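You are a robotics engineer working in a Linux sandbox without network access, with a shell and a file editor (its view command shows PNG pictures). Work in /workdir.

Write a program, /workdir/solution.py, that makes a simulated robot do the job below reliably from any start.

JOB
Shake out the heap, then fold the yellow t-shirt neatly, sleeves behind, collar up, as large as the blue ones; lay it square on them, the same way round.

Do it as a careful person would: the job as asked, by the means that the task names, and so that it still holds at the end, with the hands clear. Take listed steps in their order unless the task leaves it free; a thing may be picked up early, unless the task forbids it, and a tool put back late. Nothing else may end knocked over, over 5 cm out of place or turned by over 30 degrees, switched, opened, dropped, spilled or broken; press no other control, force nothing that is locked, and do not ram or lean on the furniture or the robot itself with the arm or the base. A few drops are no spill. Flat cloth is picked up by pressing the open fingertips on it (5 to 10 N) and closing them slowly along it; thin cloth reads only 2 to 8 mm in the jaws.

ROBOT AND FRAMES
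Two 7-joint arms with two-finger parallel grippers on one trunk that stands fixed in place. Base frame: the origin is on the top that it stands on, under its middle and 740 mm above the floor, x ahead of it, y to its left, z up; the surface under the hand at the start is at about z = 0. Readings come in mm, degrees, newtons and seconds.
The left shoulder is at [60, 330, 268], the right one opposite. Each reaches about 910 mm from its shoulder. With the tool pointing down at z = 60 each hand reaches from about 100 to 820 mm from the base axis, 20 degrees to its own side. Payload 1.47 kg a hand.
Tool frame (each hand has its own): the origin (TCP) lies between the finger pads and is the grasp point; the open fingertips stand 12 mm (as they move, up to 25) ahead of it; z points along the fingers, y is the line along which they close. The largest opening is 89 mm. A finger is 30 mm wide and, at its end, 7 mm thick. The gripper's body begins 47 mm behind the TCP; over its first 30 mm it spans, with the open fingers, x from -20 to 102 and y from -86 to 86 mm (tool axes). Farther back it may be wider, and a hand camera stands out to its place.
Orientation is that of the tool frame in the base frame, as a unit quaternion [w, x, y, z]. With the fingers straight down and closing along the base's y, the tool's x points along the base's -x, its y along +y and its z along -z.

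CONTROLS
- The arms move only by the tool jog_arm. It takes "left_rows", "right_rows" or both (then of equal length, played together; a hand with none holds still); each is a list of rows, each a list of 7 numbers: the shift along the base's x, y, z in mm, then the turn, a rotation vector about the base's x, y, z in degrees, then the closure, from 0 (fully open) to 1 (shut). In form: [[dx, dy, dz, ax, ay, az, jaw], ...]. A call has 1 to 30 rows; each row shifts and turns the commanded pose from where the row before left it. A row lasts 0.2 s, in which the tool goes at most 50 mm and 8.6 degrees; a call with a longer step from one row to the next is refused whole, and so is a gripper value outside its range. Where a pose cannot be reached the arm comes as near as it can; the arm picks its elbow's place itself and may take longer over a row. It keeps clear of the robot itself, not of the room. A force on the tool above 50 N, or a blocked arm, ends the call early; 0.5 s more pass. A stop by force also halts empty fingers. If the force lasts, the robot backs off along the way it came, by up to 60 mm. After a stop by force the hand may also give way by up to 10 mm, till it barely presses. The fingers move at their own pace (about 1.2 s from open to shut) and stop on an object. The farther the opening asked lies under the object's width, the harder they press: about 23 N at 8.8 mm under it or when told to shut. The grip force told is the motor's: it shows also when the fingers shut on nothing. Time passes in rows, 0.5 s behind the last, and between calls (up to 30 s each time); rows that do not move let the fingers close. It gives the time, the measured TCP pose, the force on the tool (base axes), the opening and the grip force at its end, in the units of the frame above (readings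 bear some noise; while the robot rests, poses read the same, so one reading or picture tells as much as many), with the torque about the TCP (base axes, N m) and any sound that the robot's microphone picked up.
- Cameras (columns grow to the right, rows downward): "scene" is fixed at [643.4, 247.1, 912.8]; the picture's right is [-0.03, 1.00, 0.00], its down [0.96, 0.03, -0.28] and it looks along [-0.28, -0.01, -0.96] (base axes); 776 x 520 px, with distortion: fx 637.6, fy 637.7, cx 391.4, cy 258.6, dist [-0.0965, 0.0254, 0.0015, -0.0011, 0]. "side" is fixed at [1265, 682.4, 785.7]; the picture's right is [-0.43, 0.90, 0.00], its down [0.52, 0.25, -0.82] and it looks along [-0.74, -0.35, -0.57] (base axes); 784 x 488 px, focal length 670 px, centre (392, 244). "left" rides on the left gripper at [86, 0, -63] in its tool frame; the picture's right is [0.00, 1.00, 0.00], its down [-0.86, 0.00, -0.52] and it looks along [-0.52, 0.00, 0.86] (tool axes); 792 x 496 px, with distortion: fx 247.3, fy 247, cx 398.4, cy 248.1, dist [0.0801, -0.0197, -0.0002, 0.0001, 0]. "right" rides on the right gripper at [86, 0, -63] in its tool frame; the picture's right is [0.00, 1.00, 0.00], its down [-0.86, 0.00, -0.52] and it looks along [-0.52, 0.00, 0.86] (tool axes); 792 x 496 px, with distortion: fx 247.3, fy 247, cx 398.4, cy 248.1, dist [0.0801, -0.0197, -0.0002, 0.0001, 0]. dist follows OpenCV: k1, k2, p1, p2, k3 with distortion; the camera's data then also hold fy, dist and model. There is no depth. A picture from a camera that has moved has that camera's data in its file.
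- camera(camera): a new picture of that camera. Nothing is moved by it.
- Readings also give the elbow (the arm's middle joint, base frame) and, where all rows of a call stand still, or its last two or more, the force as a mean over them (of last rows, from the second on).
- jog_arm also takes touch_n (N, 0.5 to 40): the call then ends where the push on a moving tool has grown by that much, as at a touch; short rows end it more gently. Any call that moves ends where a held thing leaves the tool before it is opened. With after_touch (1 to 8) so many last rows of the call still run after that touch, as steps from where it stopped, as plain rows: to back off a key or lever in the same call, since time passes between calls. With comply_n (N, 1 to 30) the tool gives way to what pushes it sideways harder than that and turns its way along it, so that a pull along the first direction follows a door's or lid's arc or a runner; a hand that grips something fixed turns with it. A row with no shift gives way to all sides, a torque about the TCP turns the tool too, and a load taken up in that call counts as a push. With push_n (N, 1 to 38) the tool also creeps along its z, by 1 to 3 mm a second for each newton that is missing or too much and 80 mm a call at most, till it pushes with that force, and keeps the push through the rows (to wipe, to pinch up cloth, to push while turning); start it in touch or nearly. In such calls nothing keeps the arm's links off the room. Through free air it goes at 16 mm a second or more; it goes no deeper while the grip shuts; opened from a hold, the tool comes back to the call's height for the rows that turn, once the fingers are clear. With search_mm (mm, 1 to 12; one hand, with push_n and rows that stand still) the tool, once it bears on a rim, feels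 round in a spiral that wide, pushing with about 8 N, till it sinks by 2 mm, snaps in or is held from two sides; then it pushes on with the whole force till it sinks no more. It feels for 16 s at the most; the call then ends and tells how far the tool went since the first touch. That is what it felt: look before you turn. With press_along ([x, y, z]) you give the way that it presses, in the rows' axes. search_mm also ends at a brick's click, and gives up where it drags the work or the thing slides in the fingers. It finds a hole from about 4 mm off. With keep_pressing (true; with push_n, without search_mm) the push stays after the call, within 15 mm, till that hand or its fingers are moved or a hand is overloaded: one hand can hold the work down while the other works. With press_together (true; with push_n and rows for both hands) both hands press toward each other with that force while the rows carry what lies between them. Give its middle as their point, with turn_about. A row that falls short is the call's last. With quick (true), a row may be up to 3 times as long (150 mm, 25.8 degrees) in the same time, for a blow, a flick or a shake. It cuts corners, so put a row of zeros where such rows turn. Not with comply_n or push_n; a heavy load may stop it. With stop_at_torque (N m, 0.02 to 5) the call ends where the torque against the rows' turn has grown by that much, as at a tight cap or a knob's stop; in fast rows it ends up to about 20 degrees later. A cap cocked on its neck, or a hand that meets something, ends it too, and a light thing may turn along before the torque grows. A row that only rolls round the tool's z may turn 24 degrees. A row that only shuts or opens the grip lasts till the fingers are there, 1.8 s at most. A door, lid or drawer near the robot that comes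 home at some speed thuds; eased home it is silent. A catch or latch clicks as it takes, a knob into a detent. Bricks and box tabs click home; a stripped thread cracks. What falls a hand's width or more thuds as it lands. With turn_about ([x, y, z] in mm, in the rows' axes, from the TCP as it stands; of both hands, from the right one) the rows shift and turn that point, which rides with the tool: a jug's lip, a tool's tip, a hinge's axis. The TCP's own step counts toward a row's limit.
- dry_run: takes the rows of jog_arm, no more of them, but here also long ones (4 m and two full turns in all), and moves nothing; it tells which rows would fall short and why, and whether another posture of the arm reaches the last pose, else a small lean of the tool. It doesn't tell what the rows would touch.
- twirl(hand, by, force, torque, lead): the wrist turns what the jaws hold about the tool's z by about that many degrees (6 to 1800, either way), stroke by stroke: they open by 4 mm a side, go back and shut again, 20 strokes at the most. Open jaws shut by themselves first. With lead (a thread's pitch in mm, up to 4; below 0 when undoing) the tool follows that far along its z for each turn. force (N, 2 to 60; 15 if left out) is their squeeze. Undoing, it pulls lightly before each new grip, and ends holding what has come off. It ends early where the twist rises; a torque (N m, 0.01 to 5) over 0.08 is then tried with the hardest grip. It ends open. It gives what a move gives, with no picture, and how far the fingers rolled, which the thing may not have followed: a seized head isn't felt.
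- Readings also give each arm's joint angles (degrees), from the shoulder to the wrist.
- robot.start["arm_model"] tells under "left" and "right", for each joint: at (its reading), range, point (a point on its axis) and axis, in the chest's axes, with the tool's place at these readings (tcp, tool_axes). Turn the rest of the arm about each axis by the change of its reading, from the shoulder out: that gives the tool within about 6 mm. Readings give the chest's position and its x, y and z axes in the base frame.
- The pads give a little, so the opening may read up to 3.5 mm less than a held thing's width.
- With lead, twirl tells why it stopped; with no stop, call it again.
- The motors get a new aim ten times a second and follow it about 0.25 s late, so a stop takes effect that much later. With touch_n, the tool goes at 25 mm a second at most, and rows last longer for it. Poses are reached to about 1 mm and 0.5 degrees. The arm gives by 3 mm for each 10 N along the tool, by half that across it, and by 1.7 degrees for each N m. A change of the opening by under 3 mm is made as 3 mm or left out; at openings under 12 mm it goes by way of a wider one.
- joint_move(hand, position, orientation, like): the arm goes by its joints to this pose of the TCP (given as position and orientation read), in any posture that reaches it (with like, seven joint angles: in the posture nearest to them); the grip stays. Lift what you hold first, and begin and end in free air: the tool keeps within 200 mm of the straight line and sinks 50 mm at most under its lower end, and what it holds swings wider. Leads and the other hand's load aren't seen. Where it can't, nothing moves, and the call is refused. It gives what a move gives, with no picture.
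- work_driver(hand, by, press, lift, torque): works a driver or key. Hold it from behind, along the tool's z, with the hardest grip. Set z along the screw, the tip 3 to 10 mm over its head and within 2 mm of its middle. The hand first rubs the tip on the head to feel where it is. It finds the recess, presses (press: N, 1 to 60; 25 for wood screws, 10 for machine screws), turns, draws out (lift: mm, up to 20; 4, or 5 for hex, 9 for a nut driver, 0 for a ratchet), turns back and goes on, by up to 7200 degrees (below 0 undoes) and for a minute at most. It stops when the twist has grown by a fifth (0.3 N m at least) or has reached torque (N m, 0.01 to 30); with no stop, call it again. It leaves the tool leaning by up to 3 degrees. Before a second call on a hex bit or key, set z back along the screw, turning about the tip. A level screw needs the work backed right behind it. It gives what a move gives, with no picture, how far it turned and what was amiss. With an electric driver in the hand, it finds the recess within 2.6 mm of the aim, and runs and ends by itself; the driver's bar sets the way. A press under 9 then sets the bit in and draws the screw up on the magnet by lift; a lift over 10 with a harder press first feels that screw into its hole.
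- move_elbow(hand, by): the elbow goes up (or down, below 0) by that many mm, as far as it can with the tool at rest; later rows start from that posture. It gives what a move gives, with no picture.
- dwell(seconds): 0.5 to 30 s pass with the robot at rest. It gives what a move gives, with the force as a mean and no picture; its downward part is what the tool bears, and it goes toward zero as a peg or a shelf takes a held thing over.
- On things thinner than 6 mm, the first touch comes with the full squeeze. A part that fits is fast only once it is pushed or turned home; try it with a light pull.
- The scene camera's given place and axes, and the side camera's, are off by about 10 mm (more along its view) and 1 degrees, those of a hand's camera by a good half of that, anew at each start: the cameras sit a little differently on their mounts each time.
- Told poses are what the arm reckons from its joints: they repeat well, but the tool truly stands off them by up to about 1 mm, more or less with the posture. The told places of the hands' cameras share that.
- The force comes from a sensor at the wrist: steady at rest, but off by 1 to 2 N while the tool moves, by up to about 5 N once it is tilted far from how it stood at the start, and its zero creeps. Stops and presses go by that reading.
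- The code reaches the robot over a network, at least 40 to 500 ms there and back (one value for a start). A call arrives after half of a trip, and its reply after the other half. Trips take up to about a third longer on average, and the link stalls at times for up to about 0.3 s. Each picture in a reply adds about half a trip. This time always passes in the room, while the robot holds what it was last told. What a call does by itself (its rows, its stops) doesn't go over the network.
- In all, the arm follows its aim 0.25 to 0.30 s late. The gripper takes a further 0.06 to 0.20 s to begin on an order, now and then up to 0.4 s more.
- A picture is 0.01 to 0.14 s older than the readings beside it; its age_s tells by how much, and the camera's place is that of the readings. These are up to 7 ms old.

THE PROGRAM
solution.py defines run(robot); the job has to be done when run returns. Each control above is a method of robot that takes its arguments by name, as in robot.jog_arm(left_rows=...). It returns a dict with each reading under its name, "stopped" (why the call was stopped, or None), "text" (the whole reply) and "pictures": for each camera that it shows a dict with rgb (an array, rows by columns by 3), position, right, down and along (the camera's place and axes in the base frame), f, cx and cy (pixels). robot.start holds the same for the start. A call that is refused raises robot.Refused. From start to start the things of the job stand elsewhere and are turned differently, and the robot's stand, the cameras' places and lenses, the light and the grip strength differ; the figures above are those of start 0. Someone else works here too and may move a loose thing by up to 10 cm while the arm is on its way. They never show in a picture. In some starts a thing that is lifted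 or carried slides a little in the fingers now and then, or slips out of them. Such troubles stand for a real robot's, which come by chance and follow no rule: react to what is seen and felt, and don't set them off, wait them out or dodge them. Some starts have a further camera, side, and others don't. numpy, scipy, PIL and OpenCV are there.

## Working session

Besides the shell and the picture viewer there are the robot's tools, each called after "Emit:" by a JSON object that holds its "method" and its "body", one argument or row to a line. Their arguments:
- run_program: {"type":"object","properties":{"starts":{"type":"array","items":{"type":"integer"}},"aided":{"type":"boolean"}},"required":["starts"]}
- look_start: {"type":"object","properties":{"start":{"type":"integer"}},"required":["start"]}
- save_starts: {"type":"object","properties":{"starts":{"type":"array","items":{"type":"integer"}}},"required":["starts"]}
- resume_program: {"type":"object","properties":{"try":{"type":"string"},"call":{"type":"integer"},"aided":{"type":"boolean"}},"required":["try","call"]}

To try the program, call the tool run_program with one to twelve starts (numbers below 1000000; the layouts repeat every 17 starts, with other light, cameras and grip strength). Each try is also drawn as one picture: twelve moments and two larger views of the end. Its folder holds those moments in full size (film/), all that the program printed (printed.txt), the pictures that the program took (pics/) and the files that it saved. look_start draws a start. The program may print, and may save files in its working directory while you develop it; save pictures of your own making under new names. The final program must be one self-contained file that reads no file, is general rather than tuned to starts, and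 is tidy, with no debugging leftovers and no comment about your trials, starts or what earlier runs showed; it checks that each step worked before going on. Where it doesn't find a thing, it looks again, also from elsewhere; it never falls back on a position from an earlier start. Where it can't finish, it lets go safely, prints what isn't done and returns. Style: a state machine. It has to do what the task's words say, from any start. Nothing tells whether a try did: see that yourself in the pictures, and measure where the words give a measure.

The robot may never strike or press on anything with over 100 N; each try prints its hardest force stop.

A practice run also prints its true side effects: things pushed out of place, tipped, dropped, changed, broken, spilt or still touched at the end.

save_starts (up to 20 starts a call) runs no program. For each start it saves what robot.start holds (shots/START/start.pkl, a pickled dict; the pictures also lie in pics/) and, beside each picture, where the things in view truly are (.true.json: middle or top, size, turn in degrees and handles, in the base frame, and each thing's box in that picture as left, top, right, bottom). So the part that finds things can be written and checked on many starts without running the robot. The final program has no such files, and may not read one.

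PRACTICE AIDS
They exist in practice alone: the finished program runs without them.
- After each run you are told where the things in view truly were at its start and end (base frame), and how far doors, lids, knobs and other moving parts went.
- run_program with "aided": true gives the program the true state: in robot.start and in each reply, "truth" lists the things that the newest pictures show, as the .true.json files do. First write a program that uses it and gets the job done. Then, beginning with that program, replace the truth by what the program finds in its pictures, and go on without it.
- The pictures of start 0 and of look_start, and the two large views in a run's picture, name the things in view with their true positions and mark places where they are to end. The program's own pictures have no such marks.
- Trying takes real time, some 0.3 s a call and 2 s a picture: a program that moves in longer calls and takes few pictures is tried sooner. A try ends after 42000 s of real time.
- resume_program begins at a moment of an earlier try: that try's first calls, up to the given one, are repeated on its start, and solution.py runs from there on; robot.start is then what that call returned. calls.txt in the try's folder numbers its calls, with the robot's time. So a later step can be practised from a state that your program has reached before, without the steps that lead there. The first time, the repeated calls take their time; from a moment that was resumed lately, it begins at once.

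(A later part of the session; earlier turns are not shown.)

```bash
cd /workdir && ls runs runs/018_start1 runs/018_start1/film runs/018_start1/pics | head -90; cat dev/b1.py dev/hooks.py; cat runs/018_start1/printed.txt | cut -c1-220 | tail -40
```

```text
runs:
002_start1
003_start0
003_start10
003_start14
003_start15
003_start2
003_start5
003_start6
003_start9
005_start1
005_start2
005_start3
005_start5
005_start6
005_start9
006_start0
006_start10
006_start12
006_start13
006_start16
006_start2
006_start3
006_start4
006_start5
006_start6
006_start7
006_start9
007_start0
007_start1
007_start14
007_start2
007_start3
007_start9
008_start1
009_start2
010_start1
011_start1
012_start1
013_start1
014_start1
015_start1
016_start1
017_start1
018_start1
019_start0
019_start2
019_start3
019_start5
019_start8
019_start9

runs/018_start1:
c05_half.jpg
c10_pile.jpg
calls.txt
film
film.png
log.pkl
p01_half5_left.jpg
p02_half5_right.jpg
p03_half5_side.jpg
p04_half8_side.jpg
p06_half_side.jpg
p07_side4_right.jpg
p08_side4_side.jpg
p09_side8_side.jpg
p11_pile_side.jpg
pics
printed.txt
see_half.pkl
see_pile.pkl
solution.py

runs/018_start1/film:
00_368s.png
01_368s.png
02_368s.png
03_388s.png
04_409s.png
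05_409s.png
06_409s.png
07_409s.png
08_432s.png
09_433s.png
10_433s.png
11_434s.png

runs/018_start1/pics:
217_scene.json
"""real batch: true face, lenient, with extra pictures"""
import sys; sys.path.insert(0,'/workdir/dev')
import lib,hooks,traceback
from lib import *
from aid import Logged
CAP=7600
class B1(hooks.Watch):
    def __init__(s,robot):
        super().__init__(robot); s.cam='side' if 'side' in robot.start['pictures'] and not hooks.QUIET else 'scene'; s.lenient=0
        h=s.handler; let_go=h.let_go; stretch=h.stretch; face=s.eyes.face; carry=h.carry
        def lg(*a): s.body.look(s.cam); let_go(*a)
        def st(*a): stretch(*a); s.body.look(s.cam)
        def fc(frame):
            views=h.survey(ring(frame.at((0,LENGTH-40)),90)); c,shift=find_collar(views[:2],frame,(0,LENGTH),5); x=s.cross()
            print('  FACE contrast %.3f'%c,shift,'cross %.0f'%x,'call',getattr(s.robot,'n',0),'frame',frame.origin[:2],round(frame.angle,1))
            pickle.dump((getattr(s.robot,'n',0),frame.origin,frame.angle,x,[(v.position,v.axes,v.blinds) for v in views]),open('face.pkl','ab'))
            return int(np.sign(x)) if abs(x)>40 else -1 if c>COLLAR_CONTRAST else 1
        h.let_go=lg; h.stretch=st; s.eyes.face=fc
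    def take(s,course,height,*a):
        if time.time()-s.t0>CAP+(0 if height==4 else 2400): raise Unfinished('time cap')
        super().take(course,height,*a)
        if height!=4: s.body.look(course.hands[0])
    def lay_down(s,course,speed,homeward=False):
        if not homeward: return super().lay_down(course,speed)
        carry=s.handler.carry; carry(course,range(2,5),speed,True); s.body.look(s.cam); carry(course,range(5,course.count-2),speed,True); s.handler.let_go(course)
    def start_over(s,reason):
        why=str(reason)
        if 'not neat' in why and s.moves<4:
            print('  LENIENT',why); return State.DONE if s.carrier.misfit(s.packet)<ON_PILE else State.CARRY
        if ('not folded evenly' in why or 'too far' in why or 'does not stay' in why) and len(s.folds)==2:
            print('  LENIENT',why); return State.FOLD_HALF
        if 'pile' in why and time.time()-s.t0>4000: raise Unfinished(why)
        return super().start_over(reason)
def run(robot):
    try: B1(robot if hooks.QUIET else Logged(robot)).run()
    except Exception: traceback.print_exc(file=sys.stdout)
"""the program with logging and chart pictures"""
import sys; sys.path.insert(0,'/workdir/dev')
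import lib,traceback
from lib import *
from aid import Logged,chart_picture
QUIET=False; import os; lib.MOST_HANDLINGS=int(os.environ.get("MOST",40))
R1=lambda v:np.round(np.asarray(v,float)).astype(int).tolist()
def timed(cls,name,show):
    f=getattr(cls,name)
    def g(s,*a,**k):
        t=time.process_time()
        try: r=f(s,*a,**k)
        except Trouble as e: print('  %s FAILED %s %.0fs'%(name.upper(),e,time.process_time()-t),flush=True); raise
        text=show(s,r,*a,**k)
        if text: print('  %s %s %.0fs'%(name.upper(),text,time.process_time()-t),flush=True)
        return r
    setattr(cls,name,g)
def brief(c): return 'strain %.1f cost %.0f '%(c.strain,c.cost)+' '.join('%s%s>%s lean %d'%(h[0],R1(c.poses(1)[h][0]),R1(c.poses(c.count-3)[h][0]),np.degrees(np.arccos(-c.poses(1)[h][1][2,2]))) for h in c.hands)
timed(Spots,'rehearse',lambda s,r,f:'%s %d folding %.1f'%(R1(f.origin[:2]),f.angle%360,s.folding[s.nearness(f).argmax()]))
timed(Eyes,'aim',lambda s,r,h,*a:'%s %s'%(h,r[:2]))
timed(Handler,'pinch',lambda s,r,c:' '.join('%s w%.1f z%.0f'%(h[0],s.body.width(h),s.body.pose(h)[0][2]) for h in c.hands))
timed(Handler,'stretch',lambda s,r,c,k:'span %.0f'%norm(s.body.pose('left')[0]-s.body.pose('right')[0]))
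go_on=Course.go_on
def spy_go_on(c,key,postures):
    at=int(np.argmin(np.abs(c.stages-key))); dq={h[0]:R1(np.degrees(postures[h]-c.postures[h][at])) for h in c.hands}; before=c.strain; r=go_on(c,key,postures)
    if c.strain>5 or max(np.abs(d).max() for d in dq.values())>14:
        print('  GO_ON key %d strain %.1f (planned %.1f) dq'%(key,c.strain,before),dq,{h[0]:R1(np.degrees(postures[h])) for h in c.hands},flush=True)
        if c.strain>10: pickle.dump(c,open('course%d.pkl'%(time.time()%1e5),'wb'))
    return r
Course.go_on=spy_go_on
class Watch(Job):
    def __init__(s,robot):
        super().__init__(robot); s.k=0; s.robot=robot; s.t0=time.time(); print('room',bearing(s.room.axes[0]).round(),round(s.room.end),round(s.room.wall))
    def report(s,trouble):
        print('  TROUBLE',repr(trouble),flush=True)
        if isinstance(trouble,(ValueError,IndexError)): traceback.print_exc(file=sys.stdout)
    def save(s,tag,lines=(),marks=(),half=330,height=4,centre=None):
        c=Chart(s.outline.centre if centre is None else centre,half,s.views,s.room,height,step=half/220); im=chart_picture(c,s.outline,marks); n=len(im)-1
        px=lambda p:(n-c.index(p)[...,::-1]).round().astype('i4')
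        for l in lines:
            if len(l)==4: cv2.polylines(im,[px(l)],True,(255,255,0),1)
            else:
                for p in px(l): cv2.circle(im,tuple(map(int,p)),1,(255,255,0),-1)
        s.k+=1; cv2.putText(im,f'{s.k} {tag}',(4,16),0,.55,(255,255,255),2); cv2.imwrite(f'c{s.k:02d}.jpg',im)
        pickle.dump((tag,s.outline.grid.origin,s.outline.grid.step,np.packbits(s.outline.mask),s.outline.mask.shape,getattr(s.robot,'yellow',None),getattr(s.robot,'n',0)),open('seen.pkl','ab'))
    def cross(s):
        t=getattr(s.robot,'yellow',None)
        if not t or 'own_corners' not in t: return 0
        H1,H2,S1,S2=np.array(t['own_corners']); return np.cross(H1-H2,np.array(t['neck'])-H2)[2]/1000
    def truth(s):
        t=getattr(s.robot,'yellow',None)
        return 'TRUE open %s top %s cross %.0f'%(t.get('lies_open'),t.get('top_z'),s.cross()) if t else ''
    def find_pile(s):
        r=super().find_pile(); p=s.room.pile; print('  PILE',p.origin,round(p.angle,1),p.size,getattr(s.robot,'blue','')); return r
    def plan_ahead(s):
        p=s.spread
        if s.folds is None: print('  SEE %d area %.0f open %d flat %d face %d'%(s.k+1,s.outline.area,p.open,p.flat,p.face),np.array(getattr(p,'flaws',[])),p.frame and (R1(p.frame.origin[:2]),round(p.frame.angle%360)),s.truth(),'clock %.0f'%(time.time()-s.t0),flush=True)
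        super().plan_ahead()
    def shake_out(s):
        plan=s.shaker.plan
        def spy(*a):
            t=time.process_time(); r=choice,laying,c=plan(*a); name=([k for k,v in HOLDS.items() if v is choice.hold]+['swap' if choice.hold is SWAP else 'one'])[0]
            print('  HOLD',name,'sure %.2f'%choice.sureness,'straight'*bool(choice.straight),'spot',R1(laying.spot.origin[:2]),round(laying.spot.angle),'side',laying.side,'keep',choice.keeping_side(c.grips),'lift',laying.lift,brief(c),'%.0fs'%(time.process_time()-t),flush=True)
            s.save(name+' face%d'%s.spread.face,[s.spread.frame.at(pattern())] if s.spread.frame else [],[(h[0],g.middle) for h,g in c.grips.items()]); return r
        s.shaker.plan=spy
        try: return super().shake_out()
        finally: s.shaker.plan=plan
    def take(s,course,height,keys,*a):
        if height!=4: print('  TAKE',course.count,'keys',brief(course),flush=True)
        super().take(course,height,keys,*a)
    def next_fold(s):
        before=dict(s.folds); r=super().next_fold(); print('  FOLDS',{k:round(v) for k,v in (s.folds or before).items()},r.name,R1(s.frame.origin[:2]),'%.1f'%(s.frame.angle%360),s.truth())
        for side in before: print('    profile',side,*side_profile(s.outline,s.frame,side)[1][::3].astype(int))
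        s.save(r.name,[s.frame.at(pattern(before))],height=6); return r
    def check_packet(s):
        r=super().check_packet(); p=s.room.pile; b=s.packet
        print('  PACKET at',p.local(b.origin),'turn %.1f'%wrap(b.angle-p.angle),'size',b.size,'want',s.size,'misfit %.0f'%s.carrier.misfit(b),{k:round(float(v),2) for k,v in packet_flaws(s.outline,s.views,b,s.size,s.room.ground(b.origin)+PACKET_HEIGHT).items()},'own',b.origin[:2],round(b.angle%360,1),'pile',p.origin[:2],round(p.angle,1),'clock %.0f'%(time.time()-s.t0),flush=True)
        t=getattr(s.robot,'yellow',None)
        if t: print('    TRUE',{k:t.get(k) for k in('centre','size','yaw','top_z','neck','corners')},getattr(s.robot,'blue',''))
        s.save(r.name,[b.corners(),p.corners()],half=220,height=PACKET_HEIGHT); return r
def run(robot):
    try: Watch(robot if QUIET else Logged(robot)).run()
    except Exception: traceback.print_exc(file=sys.stdout)
22 camera scene  | think 0.0 real 2/459 t 408.8(+0.0) 
  SEE half area 51300.0 {'size': None, 'top_z': 43.0, 'lies_open': 0.31, 'own_corners': [[276.0, 452.0, 11.0], [251.0, 344.0, 13.0], [350.0, 390.0, 5.0], [384.0, 381.0, 10.0]], 'neck': [246.0, 379.0, 8.0]}
BOX half [360.8 368.5   0. ] 164.6 [233.3 220.6]
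23 camera side  | think 0.6 real 4/463 t 408.8(+0.0) 
  COURSE right strain 0.1
       [333. 269. 116.] yaw -17 lean 11 toward 138
       [333. 269.  11.] yaw -14 lean 12 toward 135
       [334. 270.  50.] yaw -17 lean 28 toward 99
       [323. 223.  77.] yaw -16 lean 30 toward 100
       [308. 161.  76.] yaw -16 lean 28 toward 92
       [293.  99.  71.] yaw -14 lean 26 toward 88
       [278.  37.  67.] yaw -16 lean 27 toward 86
       [263. -25.  61.] yaw -15 lean 27 toward 83
       [257. -46.  66.] yaw -18 lean 31 toward 90
       [257. -46. 167.] yaw -15 lean 26 toward 99
24 joint_move right  | think 0.5 real 13/476 t 414.5(+5.7)  l[302, 463, 238] w89.0 f1 r[337, 266, 138] w89.0 f1 dq 2
25 camera right  | think 0.0 real 2/478 t 414.5(+0.0) 
  AIM right [-1.5 -3.   0. ]
26 jog_arm 4  | think 0.2 real 16/494 t 416.5(+2.0)  l[302, 463, 238] w89.0 f1 r[336, 264, 39] w39.7 f1
27 jog_arm 4 push | think 0.0 real 60/554 t 418.5(+2.0)  l[302, 463, 238] w89.0 f1 r[340, 280, 33] w7.7 f4
  GRIP shut l w89.0 g0 z216.1 f[ 1.1 -0.9  0. ] r w7.7 g23 z8.3 f[0.1 0.9 3.9]
28 jog_arm 5  | think 0.0 real 58/612 t 420.2(+1.7)  l[302, 463, 238] w89.0 f1 r[323, 205, 96] w7.0 f1
  GRIP side l w89.0 g0 z216.0 f[ 1.1 -0.9  0. ] r w7.0 g22 z74.3 f[ 0.1  0.5 -0.6]
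29 camera right  | think 0.0 real 6/618 t 420.2(+0.0) 
30 camera side  | think 0.0 real 10/628 t 420.2(+0.0) 
31 jog_arm 12  | think 0.0 real 106/734 t 423.8(+3.6)  l[302, 463, 238] w89.0 f1 r[261, -38, 83] w7.0 f1
  GRIP side l w89.0 g0 z216.0 f[ 1.  -0.8  0. ] r w7.0 g23 z61.2 f[-0.1  0.9  0. ]
32 camera side  | think 0.0 real 7/742 t 423.8(+0.0) 
33 jog_arm 6  | think 0.0 real 55/797 t 426.1(+2.3)  l[302, 463, 238] w89.0 f1 r[257, -60, 190] w89.0 f1
34 joint_move left  | think 0.4 real 5/802 t 428.0(+1.9)  l[286, 269, 147] w89.0 f4 r[257, -60, 190] w89.0 f0 dq 2
35 joint_move left  | think 0.0 real 5/807 t 429.7(+1.7)  l[416, 178, 219] w88.3 f4 r[257, -60, 190] w89.0 f0 dq 1
36 joint_move right  | think 0.0 real 7/814 t 432.1(+2.4)  l[416, 179, 219] w89.0 f4 r[249, 72, 282] w89.0 f1 dq 2
37 camera right  | think 0.0 real 3/816 t 432.1(+0.0) 
38 camera left  | think 0.0 real 2/818 t 432.1(+0.0) 
39 camera scene  | think 0.0 real 2/820 t 432.1(+0.0) 
  SEE pile area 50604.0 {'size': None, 'top_z': 83.0, 'lies_open': 0.29, 'own_corners': [[228.0, 167.0, 52.0], [193.0, 54.0, 59.0], [285.0, 89.0, 47.0], [322.0, 82.0, 47.0]], 'neck': [188.0, 83.0, 43.0]}
BOX pile [286.6  59.7   0. ] 158.9 [246.5 209.9]
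40 camera side  | think 0.6 real 3/824 t 432.1(+0.0) 
[0.5 0.6]
END 09:37:39
```

```bash
cd /workdir && export OPENBLAS_NUM_THREADS=1; python dev/sheet.py 3 520 'runs/018_start1/p0[6-9]*.jpg' 'runs/018_start1/p11*.jpg' 'runs/018_start1/c10*.jpg'; cat dev/z.py | head -30; ls runs/018_start1/pics
```

```text
import sys,cv2,glob,numpy as np
sys.path.insert(0,'/workdir/dev')
from pm import mont
items=[]
for a in sys.argv[3:]:
    g,*crop=a.split(':')
    for f in sorted(glob.glob('/workdir/runs/'+g)):
        im=cv2.imread(f)
        if crop: x0,y0,x1,y1=map(int,crop[0].split(',')); im=im[y0:y1,x0:x1]
        items.append((np.clip(im*min(115/np.median(im),2.5),0,255).astype('u1'),f.split('/runs/')[1][:3]+' '+f.split('/')[-1][:-4]))
mont(items,int(sys.argv[1]),int(sys.argv[2]))
217_scene.json
217_scene.png
222_left.json
222_left.png
223_right.json
223_right.png
228_left.json
228_left.png
229_right.json
229_right.png
230_side.json
230_side.png
232_side.json
232_side.png
239_right.json
239_right.png
240_left.json
240_left.png
241_scene.json
241_scene.png
242_side.json
242_side.png
244_right.json
244_right.png
248_right.json
248_right.png
249_side.json
249_side.png
251_side.json
251_side.png
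257_right.json
257_right.png
258_left.json
258_left.png
259_scene.json
259_scene.png
260_side.json
260_side.png
```

View /tmp/m.jpg

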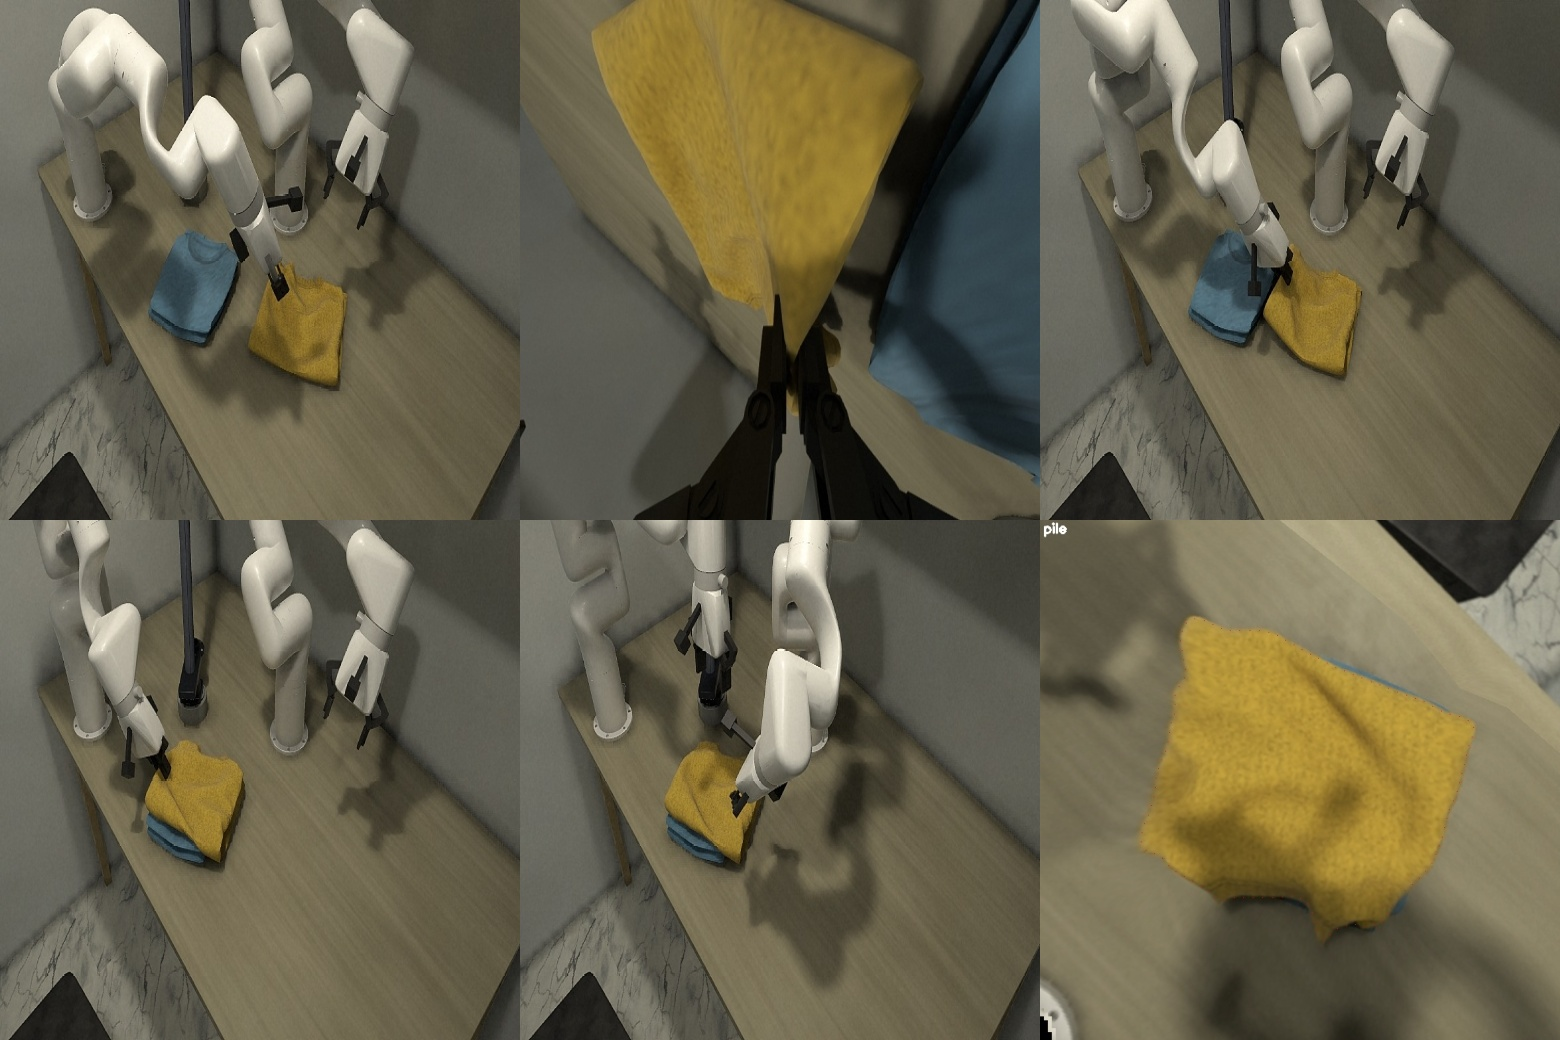

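```bash
cd /workdir && export OPENBLAS_NUM_THREADS=1; for s in 0 2 3 5 9; do echo "== $s"; grep -E "PACKET|TRUE \{|TAKE|TROUBLE|LENIENT" runs/019_start$s/printed.txt | cut -c1-330 | awk '/PACKET/{p=1} p' | head -14; ls runs/019_start$s/c*.jpg | tr '\n' ' ' | sed 's/runs\/019_start.\///g'; echo; done
```

```text
== 0
  PACKET at [218.  285.3] turn 37.3 size [203.6 231. ] want [207.5 234. ] misfit 322 {'size': 0.2, 'sticking out': 0.27, 'corners': 0.25, 'collar': 0.36} own [343.3 403. ] 159.0 pile [307.8  45.7] 121.7 clock 6173
    TRUE {'centre': [354.0, 401.0, 14.0], 'size': None, 'yaw': None, 'top_z': 40.0, 'neck': [252.0, 428.0, 11.0], 'corners': [[480.0, 453.0, 31.0], [267.0, 539.0, 9.0], [199.0, 357.0, 11.0], [417.0, 273.0, 9.0]]} BLUE [308.0, 45.0, 31.0] 124.0
  TAKE 12 keys strain 0.4 cost 3 l[285, 521, 14]>[329, 158, 65] lean 20 r[219, 365, 13]>[202, 87, 59] lean 17
  TROUBLE Trouble('the jaws have not caught the cloth')
  PACKET at [222.9 278.9] turn 39.6 size [198.2 225.4] want [207.5 234. ] misfit 312 {'size': 0.49, 'sticking out': 0.2, 'corners': 0.51, 'collar': 0.39} own [349.9 400.7] 161.6 pile [308.7  46.1] 122.0 clock 6458
    TRUE {'centre': [358.0, 399.0, 14.0], 'size': None, 'yaw': None, 'top_z': 40.0, 'neck': [255.0, 426.0, 10.0], 'corners': [[484.0, 452.0, 29.0], [271.0, 523.0, 11.0], [214.0, 362.0, 4.0], [419.0, 272.0, 9.0]]} BLUE [308.0, 45.0, 31.0] 124.0
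  TAKE 12 keys strain 0.4 cost 3 l[286, 505, 14]>[322, 150, 65] lean 22 r[244, 356, 13]>[215, 76, 60] lean 19
  LENIENT the folded shirt is not neat: size
  PACKET at [-22.1 -21.4] turn 0.7 size [218.8 211.6] want [207.5 234. ] misfit 31 {'size': 1.18, 'sticking out': 0.54, 'corners': 0.45, 'collar': 0.84} own [300.1  15.2] 122.3 pile [307.7  45.1] 121.7 clock 7163
    TRUE {'centre': [309.0, 16.0, 57.0], 'size': None, 'yaw': None, 'top_z': 81.0, 'neck': [249.0, 104.0, 47.0], 'corners': [[310.0, 167.0, 52.0], [187.0, 51.0, 61.0], [279.0, -119.0, 50.0], [440.0, -11.0, 62.0]]} BLUE [308.0, 45.0, 31.0] 124.0
  TAKE 12 keys strain 0.4 cost 2 l[322, 142, 54]>[328, 155, 65] lean 17 r[185, 47, 44]>[209, 74, 59] lean 6
  LENIENT the folded shirt is not neat: size
  PACKET at [-2.8 -2.2] turn -1.5 size [236.8 220.5] want [207.5 234. ] misfit 20 {'size': 1.54, 'sticking out': 0.75, 'corners': 0.74, 'collar': 0.4} own [306.5  41.8] 120.2 pile [307.7  45.1] 121.7 clock 7806
    TRUE {'centre': [310.0, 34.0, 57.0], 'size': None, 'yaw': None, 'top_z': 82.0, 'neck': [252.0, 132.0, 46.0], 'corners': [[331.0, 179.0, 67.0], [183.0, 94.0, 70.0], [276.0, -99.0, 64.0], [443.0, 1.0, 52.0]]} BLUE [308.0, 45.0, 31.0] 124.0
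c01.jpg c02.jpg c03.jpg c04.jpg c05.jpg c06.jpg c07.jpg c08.jpg c09.jpg c10.jpg c11.jpg c12.jpg c13.jpg c14.jpg c15.jpg c16.jpg c17.jpg c18.jpg c19.jpg c20.jpg 
== 2
  PACKET at [645.2 390.3] turn -5.2 size [216.  229.5] want [211.  237.1] misfit 658 {'size': 0.4, 'sticking out': 0.32, 'corners': 0.26, 'collar': 0.4} own [516.3 -66.4] 41.4 pile [-220.7   93.3] 46.6 clock 6334
    TRUE {'centre': [514.0, -74.0, 13.0], 'size': None, 'yaw': None, 'top_z': 41.0, 'neck': [594.0, 7.0, 8.0], 'corners': [[670.0, -67.0, 2.0], [546.0, 91.0, 2.0], [364.0, -59.0, 22.0], [504.0, -222.0, 15.0]]} BLUE [-211.0, 99.0, 31.0] 50.0
  TAKE 14 keys strain 0.3 cost 6 l[539, 67, 11]>[-155, 270, 23] lean 10 r[645, -70, 9]>[-54, 159, 19] lean 7
  LENIENT the folded shirt is not neat: size
  PACKET at [ 8.8 68.6] turn -9.1 size [275.5 205.3] want [211.  237.1] misfit 73 {'size': 3.4, 'sticking out': 0.56, 'corners': 1.14, 'collar': 0.59} own [-166.1  138.3] 38.0 pile [-219.1   94. ] 47.2 clock 6925
    TRUE {'centre': [-172.0, 154.0, 47.0], 'size': None, 'yaw': None, 'top_z': 85.0, 'neck': [-100.0, 220.0, 5.0], 'corners': [[-31.0, 146.0, 2.0], [-147.0, 299.0, 6.0], [-317.0, 180.0, 63.0], [-182.0, 10.0, 56.0]]} BLUE [-211.0, 99.0, 31.0] 50.0
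  TAKE 6 keys strain 5.0 cost 7 l[-296, 179, 37]>[-338, 114, 56] lean 6 r[-172, 26, 54]>[-208, -1, 60] lean 18
  LENIENT the folded shirt is not neat: size
  PACKET at [-6.3 44.7] turn -2.8 size [263.8 231.4] want [211.  237.1] misfit 48 {'size': 2.78, 'sticking out': 1.28, 'corners': 1.17, 'collar': 0.81} own [-208.6  109.2] 49.3 pile [-231.1   70. ] 52.2 clock 7423
    TRUE {'centre': [-222.0, 112.0, 50.0], 'size': None, 'yaw': None, 'top_z': 77.0, 'neck': [-155.0, 198.0, 27.0], 'corners': [[-220.0, -30.0, 56.0], [-72.0, 116.0, 23.0], [-204.0, 268.0, 6.0], [-351.0, 130.0, 52.0]]} BLUE [-225.0, 73.0, 31.0] 56.0
  TAKE 6 keys strain 0.1 cost 2 l[-337, 113, 42]>[-342, 70, 61] lean 7 r[-210, -10, 53]>[-228, -32, 60] lean 14
  LENIENT the folded shirt is not neat: size
  PACKET at [-19.5  17.1] turn 2.0 size [244.1 229.6] want [211.  237.1] misfit 40 {'size': 1.74, 'sticking out': 1.0, 'corners': 0.91, 'collar': 0.44} own [-236.7   79.4] 56.0 pile [-231.    54.1] 54.0 clock 7832
    TRUE {'centre': [-242.0, 76.0, 52.0], 'size': None, 'yaw': None, 'top_z': 76.0, 'neck': [-183.0, 173.0, 43.0], 'corners': [[-231.0, -61.0, 57.0], [-77.0, 107.0, 39.0], [-227.0, 236.0, 20.0], [-369.0, 92.0, 51.0]]} BLUE [-230.0, 54.0, 31.0] 60.0
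c01.jpg c02.jpg c03.jpg c04.jpg c05.jpg c06.jpg c07.jpg c08.jpg c09.jpg c10.jpg c11.jpg c12.jpg c13.jpg c14.jpg c15.jpg c16.jpg c17.jpg 
== 3
  PACKET at [668.4 405.6] turn -2.8 size [204.5 228.1] want [208.3 235.6] misfit 672 {'size': 0.4, 'sticking out': 0.38, 'corners': 0.26, 'collar': 0.34} own [485.   -2.1] 38.7 pile [-261.6  229.8] 41.5 clock 4846
    TRUE {'centre': [479.0, -10.0, 15.0], 'size': None, 'yaw': None, 'top_z': 39.0, 'neck': [562.0, 54.0, 6.0], 'corners': [[640.0, -4.0, 7.0], [514.0, 152.0, 12.0], [334.0, -1.0, 13.0], [458.0, -150.0, 6.0]]} BLUE [-262.0, 231.0, 31.0] 44.0
  TAKE 14 keys strain 1.5 cost 12 l[513, 133, 15]>[-211, 376, 38] lean 28 r[615, 0, 13]>[-119, 266, 40] lean 19
  LENIENT the folded shirt is not neat: sticking out
  PACKET at [-11.1  34.8] turn -5.1 size [212.4 221.6] want [208.3 235.6] misfit 37 {'size': 0.74, 'sticking out': 1.63, 'corners': 0.39, 'collar': 0.67} own [-246.8  255.4] 38.1 pile [-264.6  223.6] 43.1 clock 5541
    TRUE {'centre': [-253.0, 248.0, 54.0], 'size': None, 'yaw': None, 'top_z': 78.0, 'neck': [-165.0, 311.0, 36.0], 'corners': [[-108.0, 235.0, 51.0], [-226.0, 390.0, 12.0], [-396.0, 257.0, 52.0], [-274.0, 105.0, 54.0]]} BLUE [-265.0, 224.0, 31.0] 46.0
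  TAKE 12 keys strain 0.4 cost 3 l[-225, 375, 34]>[-254, 328, 64] lean 17 r[-114, 240, 39]>[-148, 221, 59] lean 6
  TROUBLE Trouble('there is no free way for the arms')
  LENIENT the folded shirt is not neat: sticking out
  PACKET at [-11.6  35.6] turn -3.9 size [213.8 222.6] want [208.3 235.6] misfit 36 {'size': 0.69, 'sticking out': 1.54, 'corners': 0.45, 'collar': 0.62} own [-246.1  256.5] 38.9 pile [-264.3  223.7] 42.9 clock 5590
    TRUE {'centre': [-253.0, 248.0, 54.0], 'size': None, 'yaw': None, 'top_z': 78.0, 'neck': [-165.0, 311.0, 36.0], 'corners': [[-108.0, 235.0, 51.0], [-226.0, 390.0, 12.0], [-396.0, 257.0, 52.0], [-274.0, 105.0, 54.0]]} BLUE [-265.0, 224.0, 31.0] 46.0
  TAKE 6 keys strain 0.1 cost 0 l[-323, 194, 50]>[-326, 167, 58] lean 6
  PACKET at [-0.7 13.8] turn 4.0 size [200.9 232.5] want [208.3 235.6] misfit 19 {'size': 0.39, 'sticking out': 0.92, 'corners': 0.21, 'collar': 0.91} own [-254.7  233.6] 46.9 pile [-264.3  223.7] 42.9 clock 5832
    TRUE {'centre': [-267.0, 220.0, 54.0], 'size': None, 'yaw': None, 'top_z': 75.0, 'neck': [-184.0, 293.0, 51.0], 'corners': [[-280.0, 79.0, 48.0], [-113.0, 252.0, 36.0], [-252.0, 384.0, 37.0], [-405.0, 207.0, 54.0]]} BLUE [-265.0, 224.0, 31.0] 46.0
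c01.jpg c02.jpg c03.jpg c04.jpg c05.jpg c06.jpg c07.jpg c08.jpg c09.jpg c10.jpg c11.jpg c12.jpg c13.jpg c14.jpg c15.jpg 
== 5
  PACKET at [397.8 648.1] turn 16.2 size [210.7 228.1] want [201.3 225.2] misfit 674 {'size': 0.49, 'sticking out': 0.37, 'corners': 0.36, 'collar': 0.49} own [500.9 -11.9] 33.9 pile [-237.6  169.6] 17.7 clock 3943
    TRUE {'centre': [488.0, -11.0, 16.0], 'size': None, 'yaw': None, 'top_z': 46.0, 'neck': [588.0, 50.0, 14.0], 'corners': [[635.0, -25.0, 3.0], [550.0, 138.0, 11.0], [350.0, 3.0, 18.0], [462.0, -145.0, 15.0]]} BLUE [-237.0, 176.0, 31.0] 20.0
  TAKE 14 keys strain 3.8 cost 28 l[544, 112, 15]>[-93, 286, 26] lean 27 r[624, -33, 10]>[-64, 147, 21] lean 9
  LENIENT the folded shirt is not neat: sticking out
  PACKET at [-8.8 78.1] turn 4.8 size [238.6 206.7] want [201.3 225.2] misfit 78 {'size': 1.97, 'sticking out': 2.67, 'corners': 1.08, 'collar': 1.04} own [-165.9  202.3] 22.9 pile [-237.3  169.7] 18.1 clock 4556
    TRUE {'centre': [-166.0, 194.0, 49.0], 'size': None, 'yaw': None, 'top_z': 83.0, 'neck': [-60.0, 219.0, 12.0], 'corners': [[-45.0, 139.0, 23.0], [-71.0, 308.0, 3.0], [-279.0, 263.0, 73.0], [-228.0, 72.0, 48.0]]} BLUE [-237.0, 176.0, 31.0] 20.0
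  TAKE 6 keys strain 0.2 cost 1 l[-328, 281, 17]>[-377, 254, 31] lean 6 r[-230, 80, 52]>[-303, 68, 61] lean 11
  TROUBLE Trouble('the shirt does not lie as it was seen')
  LENIENT the folded shirt is not neat: sticking out
  PACKET at [-10.4  77.9] turn 5.0 size [240.3 206.8] want [201.3 225.2] misfit 79 {'size': 2.05, 'sticking out': 2.66, 'corners': 1.13, 'collar': 1.04} own [-166.2  203.5] 23.0 pile [-237.1  169.7] 17.9 clock 4632
    TRUE {'centre': [-166.0, 194.0, 49.0], 'size': None, 'yaw': None, 'top_z': 83.0, 'neck': [-60.0, 219.0, 12.0], 'corners': [[-45.0, 139.0, 23.0], [-71.0, 308.0, 3.0], [-279.0, 263.0, 73.0], [-228.0, 72.0, 48.0]]} BLUE [-237.0, 176.0, 31.0] 20.0
  TAKE 6 keys strain 0.2 cost 1 l[-329, 282, 17]>[-377, 254, 31] lean 6 r[-230, 81, 52]>[-304, 68, 61] lean 12
  TROUBLE Trouble('the shirt does not lie as it was seen')
  LENIENT the folded shirt is not neat: sticking out
c01.jpg c02.jpg c03.jpg c04.jpg c05.jpg c06.jpg c07.jpg c08.jpg c09.jpg c10.jpg c11.jpg c12.jpg c13.jpg c14.jpg c15.jpg c16.jpg c17.jpg c18.jpg c19.jpg c20.jpg c21.jpg c22.jpg c23.jpg c24.jpg c25.jpg c26.jpg c27.jpg c28.jpg c29.jpg c30.jpg c31.jpg c32.jpg c33.jpg c34.jpg c35.jpg c36.jpg c37.jpg c38.jpg c39.jpg c40.jpg c41.jpg c42.jpg c43.jpg c44.jpg c45.jpg c46.jpg c47.jpg c48.jpg c49.jpg c50.jpg c51.jpg c52.jpg c53.jpg c54.jpg c55.jpg c56.jpg c57.jpg c58.jpg c59.jpg c60.jpg c61.jpg c62.jpg c63.jpg c64.jpg c65.jpg c66.jpg c67.jpg c68.jpg c69.jpg c70.jpg c71.jpg c72.jpg c73.jpg 
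== 9
  PACKET at [712.8 172.8] turn -37.8 size [216.8 224.3] want [210.9 235.9] misfit 762 {'size': 0.61, 'sticking out': 0.48, 'corners': 0.44, 'collar': 0.44} own [ 528.9 -103.9] 21.1 pile [-170.7  116.4] 58.9 clock 4772
    TRUE {'centre': [523.0, -113.0, 16.0], 'size': None, 'yaw': None, 'top_z': 46.0, 'neck': [621.0, -65.0, 7.0], 'corners': [[675.0, -168.0, 3.0], [585.0, 23.0, 7.0], [390.0, -57.0, 17.0], [471.0, -245.0, 11.0]]} BLUE [-164.0, 121.0, 31.0] 61.0
  TAKE 14 keys strain 7.3 cost 34 l[581, 5, 12]>[-192, 218, 65] lean 15 r[649, -160, 9]>[-58, 141, 62] lean 6
  TROUBLE Trouble('the left hand did not get where it was sent')
  LENIENT the folded shirt is not neat: size
  PACKET at [ 143.8 -140.7] turn -30.9 size [188.3 181.5] want [210.9 235.9] misfit 166 {'size': 2.86, 'sticking out': 1.72, 'corners': 0.41, 'collar': 0.48} own [-120.4  -78.6] 28.1 pile [-171.   116.1] 58.9 clock 7735
    TRUE {'centre': [-127.0, -80.0, 30.0], 'size': None, 'yaw': None, 'top_z': 94.0, 'neck': [-144.0, -105.0, 61.0], 'corners': [[7.0, -148.0, 17.0], [-95.0, 12.0, 43.0], [-245.0, -53.0, 8.0], [-159.0, -186.0, 10.0]]} BLUE [-164.0, 121.0, 31.0] 61.0
c01.jpg c02.jpg c03.jpg c04.jpg c05.jpg c06.jpg c07.jpg c08.jpg c09.jpg c10.jpg c11.jpg c12.jpg 
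```

```bash
cd /workdir && export OPENBLAS_NUM_THREADS=1; python dev/sheet.py 5 320 'runs/019_start0/c1[5-9].jpg' 'runs/019_start2/c1[3-7].jpg' 'runs/019_start3/c1[1-5].jpg' 'runs/019_start5/c1[01-4].jpg'; ls runs/019_start3/pics | grep png | tail -60 | tr '\n' ' '
```

```text
180_left.png 181_right.png 186_side.png 192_right.png 193_left.png 194_scene.png 198_left.png 199_right.png 205_side.png 207_side.png 216_right.png 217_left.png 218_scene.png 223_right.png 224_left.png 225_scene.png 236_left.png 237_right.png 238_scene.png 246_left.png 247_right.png 250_left.png 252_side.png 257_right.png 258_left.png 259_scene.png 263_left.png 264_right.png 267_left.png 269_side.png 274_right.png 275_left.png 276_scene.png 280_left.png 281_right.png 284_left.png 286_side.png 296_left.png 297_right.png 298_scene.png 306_right.png 307_left.png 308_scene.png 313_left.png 314_right.png 317_left.png 319_side.png 322_side.png 327_left.png 328_right.png 329_scene.png 332_left.png 333_right.png 334_scene.png 336_left.png 339_left.png 341_side.png 345_left.png 346_right.png 347_scene.png 
```

View /tmp/m.jpg

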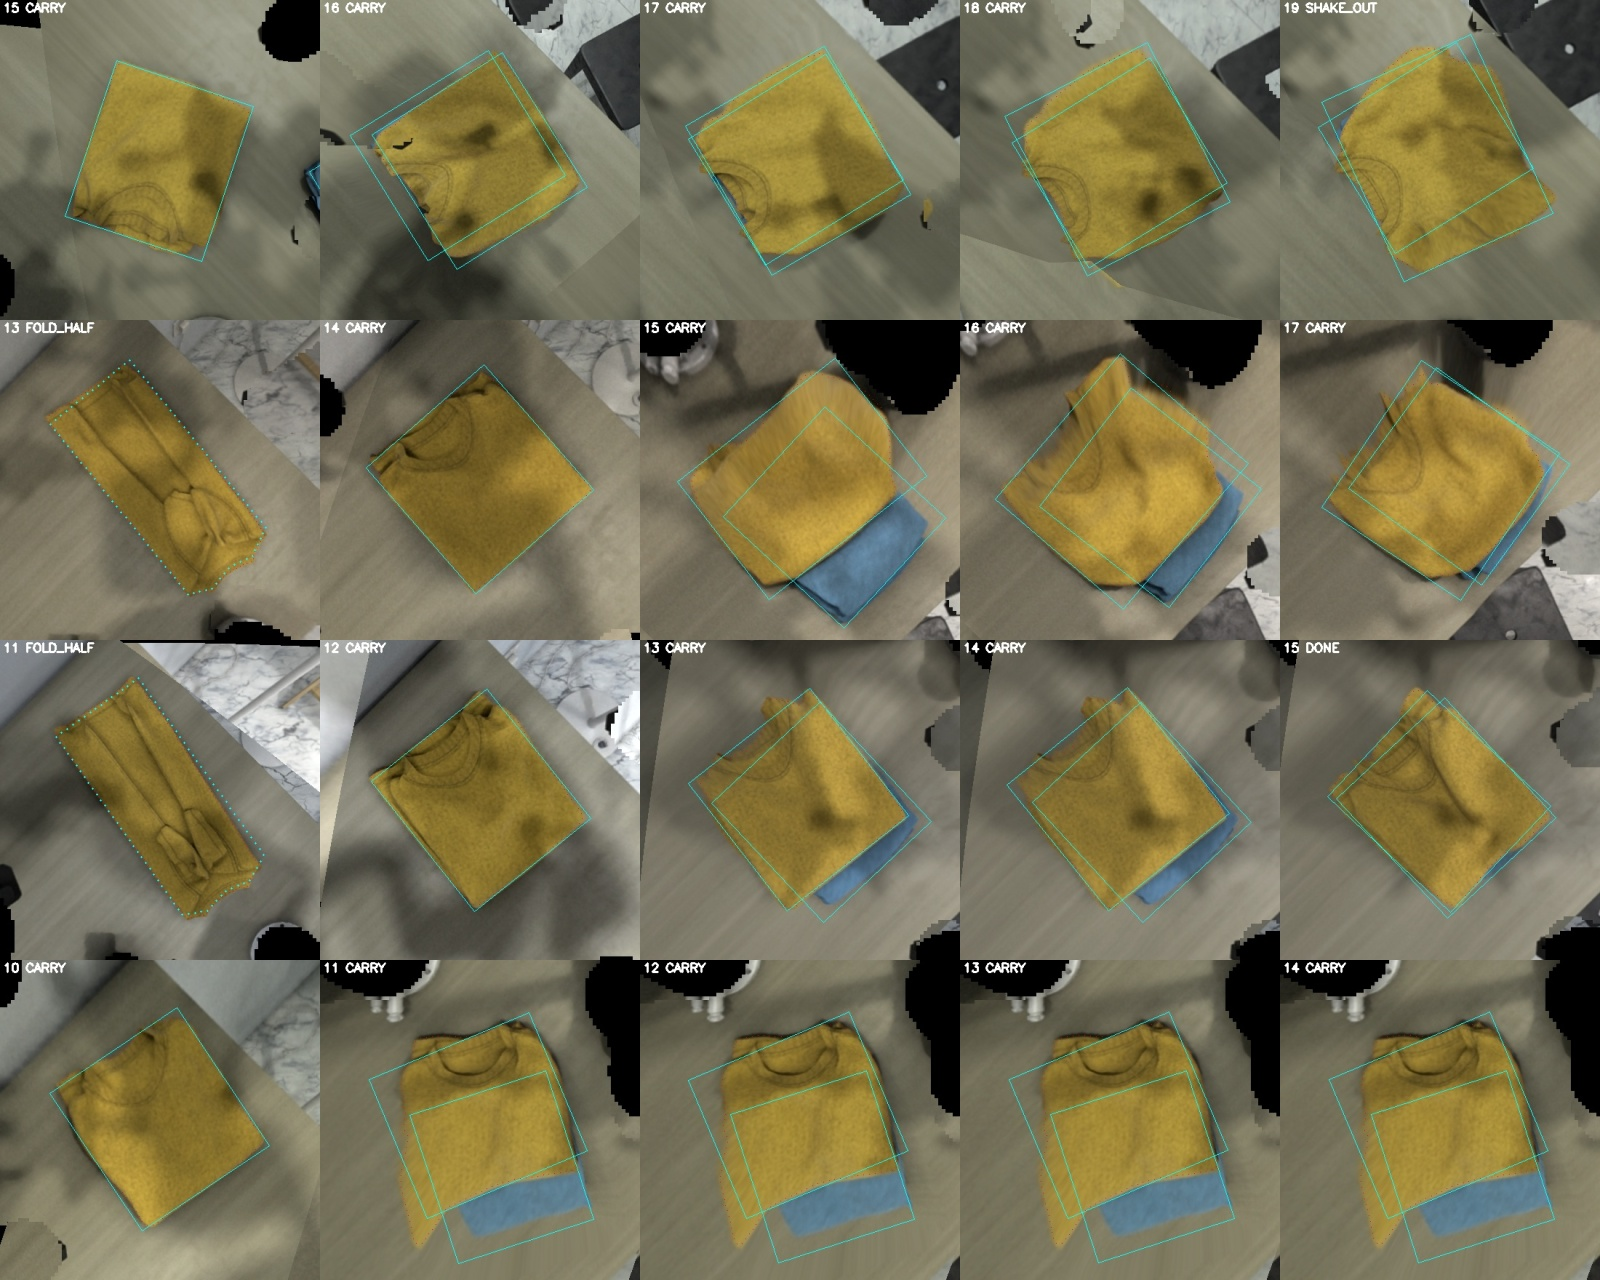

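```bash
cd /workdir && export OPENBLAS_NUM_THREADS=1; for s in 0 2 3 5; do echo == $s; ls runs/019_start$s/pics | grep png | tail -75 | tr '\n' ' ' | sed 's/.png//g' | cut -c1-900; echo; done; grep -n "PACKET" -B0 runs/019_start0/printed.txt | head -3 | cut -c1-50; tail -5 runs/019_start0/calls.txt | cut -c1-200
```

```text
== 0
263_scene 266_left 269_left 271_side 276_right 277_left 278_scene 280_left 283_left 285_side 289_right 290_left 291_scene 294_left 295_right 298_left 300_side 306_right 307_left 308_scene 312_right 313_left 314_scene 317_left 318_right 326_right 327_left 328_scene 332_right 333_left 334_scene 337_left 338_right 341_left 343_side 345_side 350_right 351_left 353_scene 356_left 357_right 358_scene 362_left 363_right 366_left 368_side 370_side 375_right 376_left 377_scene 379_right 380_left 381_scene 385_left 386_right 389_left 391_side 393_side 398_right 399_left 400_scene 402_right 403_left 404_scene 408_left 409_right 412_left 414_side 416_side 421_right 422_left 423_scene 425_right 426_left 427_scene 

== 2
227_right 228_left 229_scene 235_left 236_right 242_side 244_side 249_right 250_left 251_scene 256_left 257_right 263_side 265_side 271_right 272_left 273_scene 277_right 278_left 279_scene 300_right 301_left 302_scene 306_right 307_left 308_scene 321_left 322_right 323_scene 334_left 335_right 339_left 341_side 346_right 347_left 348_scene 352_left 353_right 356_left 358_side 363_right 364_left 365_scene 369_left 370_right 373_left 375_side 383_left 384_right 385_scene 391_right 392_left 393_scene 396_left 397_right 400_left 402_side 404_side 410_left 411_right 412_scene 419_left 420_right 423_left 425_side 432_left 433_right 434_scene 440_left 441_right 444_left 446_side 454_left 455_right 456_scene 

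== 3
122_right 129_side 140_right 141_left 142_scene 151_left 152_right 158_side 160_side 167_right 168_left 169_scene 173_right 174_left 175_scene 180_left 181_right 186_side 192_right 193_left 194_scene 198_left 199_right 205_side 207_side 216_right 217_left 218_scene 223_right 224_left 225_scene 236_left 237_right 238_scene 246_left 247_right 250_left 252_side 257_right 258_left 259_scene 263_left 264_right 267_left 269_side 274_right 275_left 276_scene 280_left 281_right 284_left 286_side 296_left 297_right 298_scene 306_right 307_left 308_scene 313_left 314_right 317_left 319_side 322_side 327_left 328_right 329_scene 332_left 333_right 334_scene 336_left 339_left 341_side 345_left 346_right 347_scene 

== 5
675_right 676_scene 682_left 696_left 697_right 698_scene 704_left 717_left 718_right 719_scene 725_left 732_left 733_right 734_scene 739_left 752_left 753_right 754_scene 760_left 774_left 775_right 776_scene 782_left 789_left 790_right 791_scene 797_left 803_left 804_right 805_scene 810_left 824_left 825_right 826_scene 832_left 838_left 839_right 840_scene 853_left 859_left 860_right 861_scene 867_left 874_left 875_right 876_scene 882_left 889_left 890_right 891_scene 897_left 906_left 907_right 908_scene 914_left 920_left 921_right 922_scene 928_left 942_left 943_right 944_scene 950_left 957_left 958_right 959_scene 965_left 972_left 973_right 974_scene 981_left 987_left 988_right 989_scene 995_left 

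395:  PACKET at [218.  285.3] turn 37.3 size [203.
--
424:  PACKET at [222.9 278.9] turn 39.6 size [198.
392 834.6 s camera
393 836.9 s joint_move
394 837.3 s camera
395 837.9 s camera
396 838.5 s camera
```

```bash
cd /workdir && export OPENBLAS_NUM_THREADS=1; python dev/z.py 4 400 019_start0/pics/300_side.png:180,20,620,420 019_start0/pics/341_left.png:150,0,650,496 019_start0/pics/343_side.png:180,20,620,420 019_start0/pics/345_side.png:180,20,620,420 019_start0/pics/350_right.png:150,0,650,496 019_start0/pics/351_left.png:150,0,650,496 019_start0/pics/368_side.png:180,20,620,420 019_start0/pics/370_side.png:180,20,620,420 019_start3/pics/317_left.png:150,0,650,496 019_start3/pics/319_side.png:180,20,620,420 019_start3/pics/322_side.png:180,20,620,420 019_start3/pics/327_left.png:150,0,650,496 019_start3/pics/336_left.png:150,0,650,496 019_start3/pics/339_left.png:150,0,650,496 019_start3/pics/341_side.png:180,20,620,420 019_start3/pics/345_left.png:150,0,650,496
```

```text
(no output)
```

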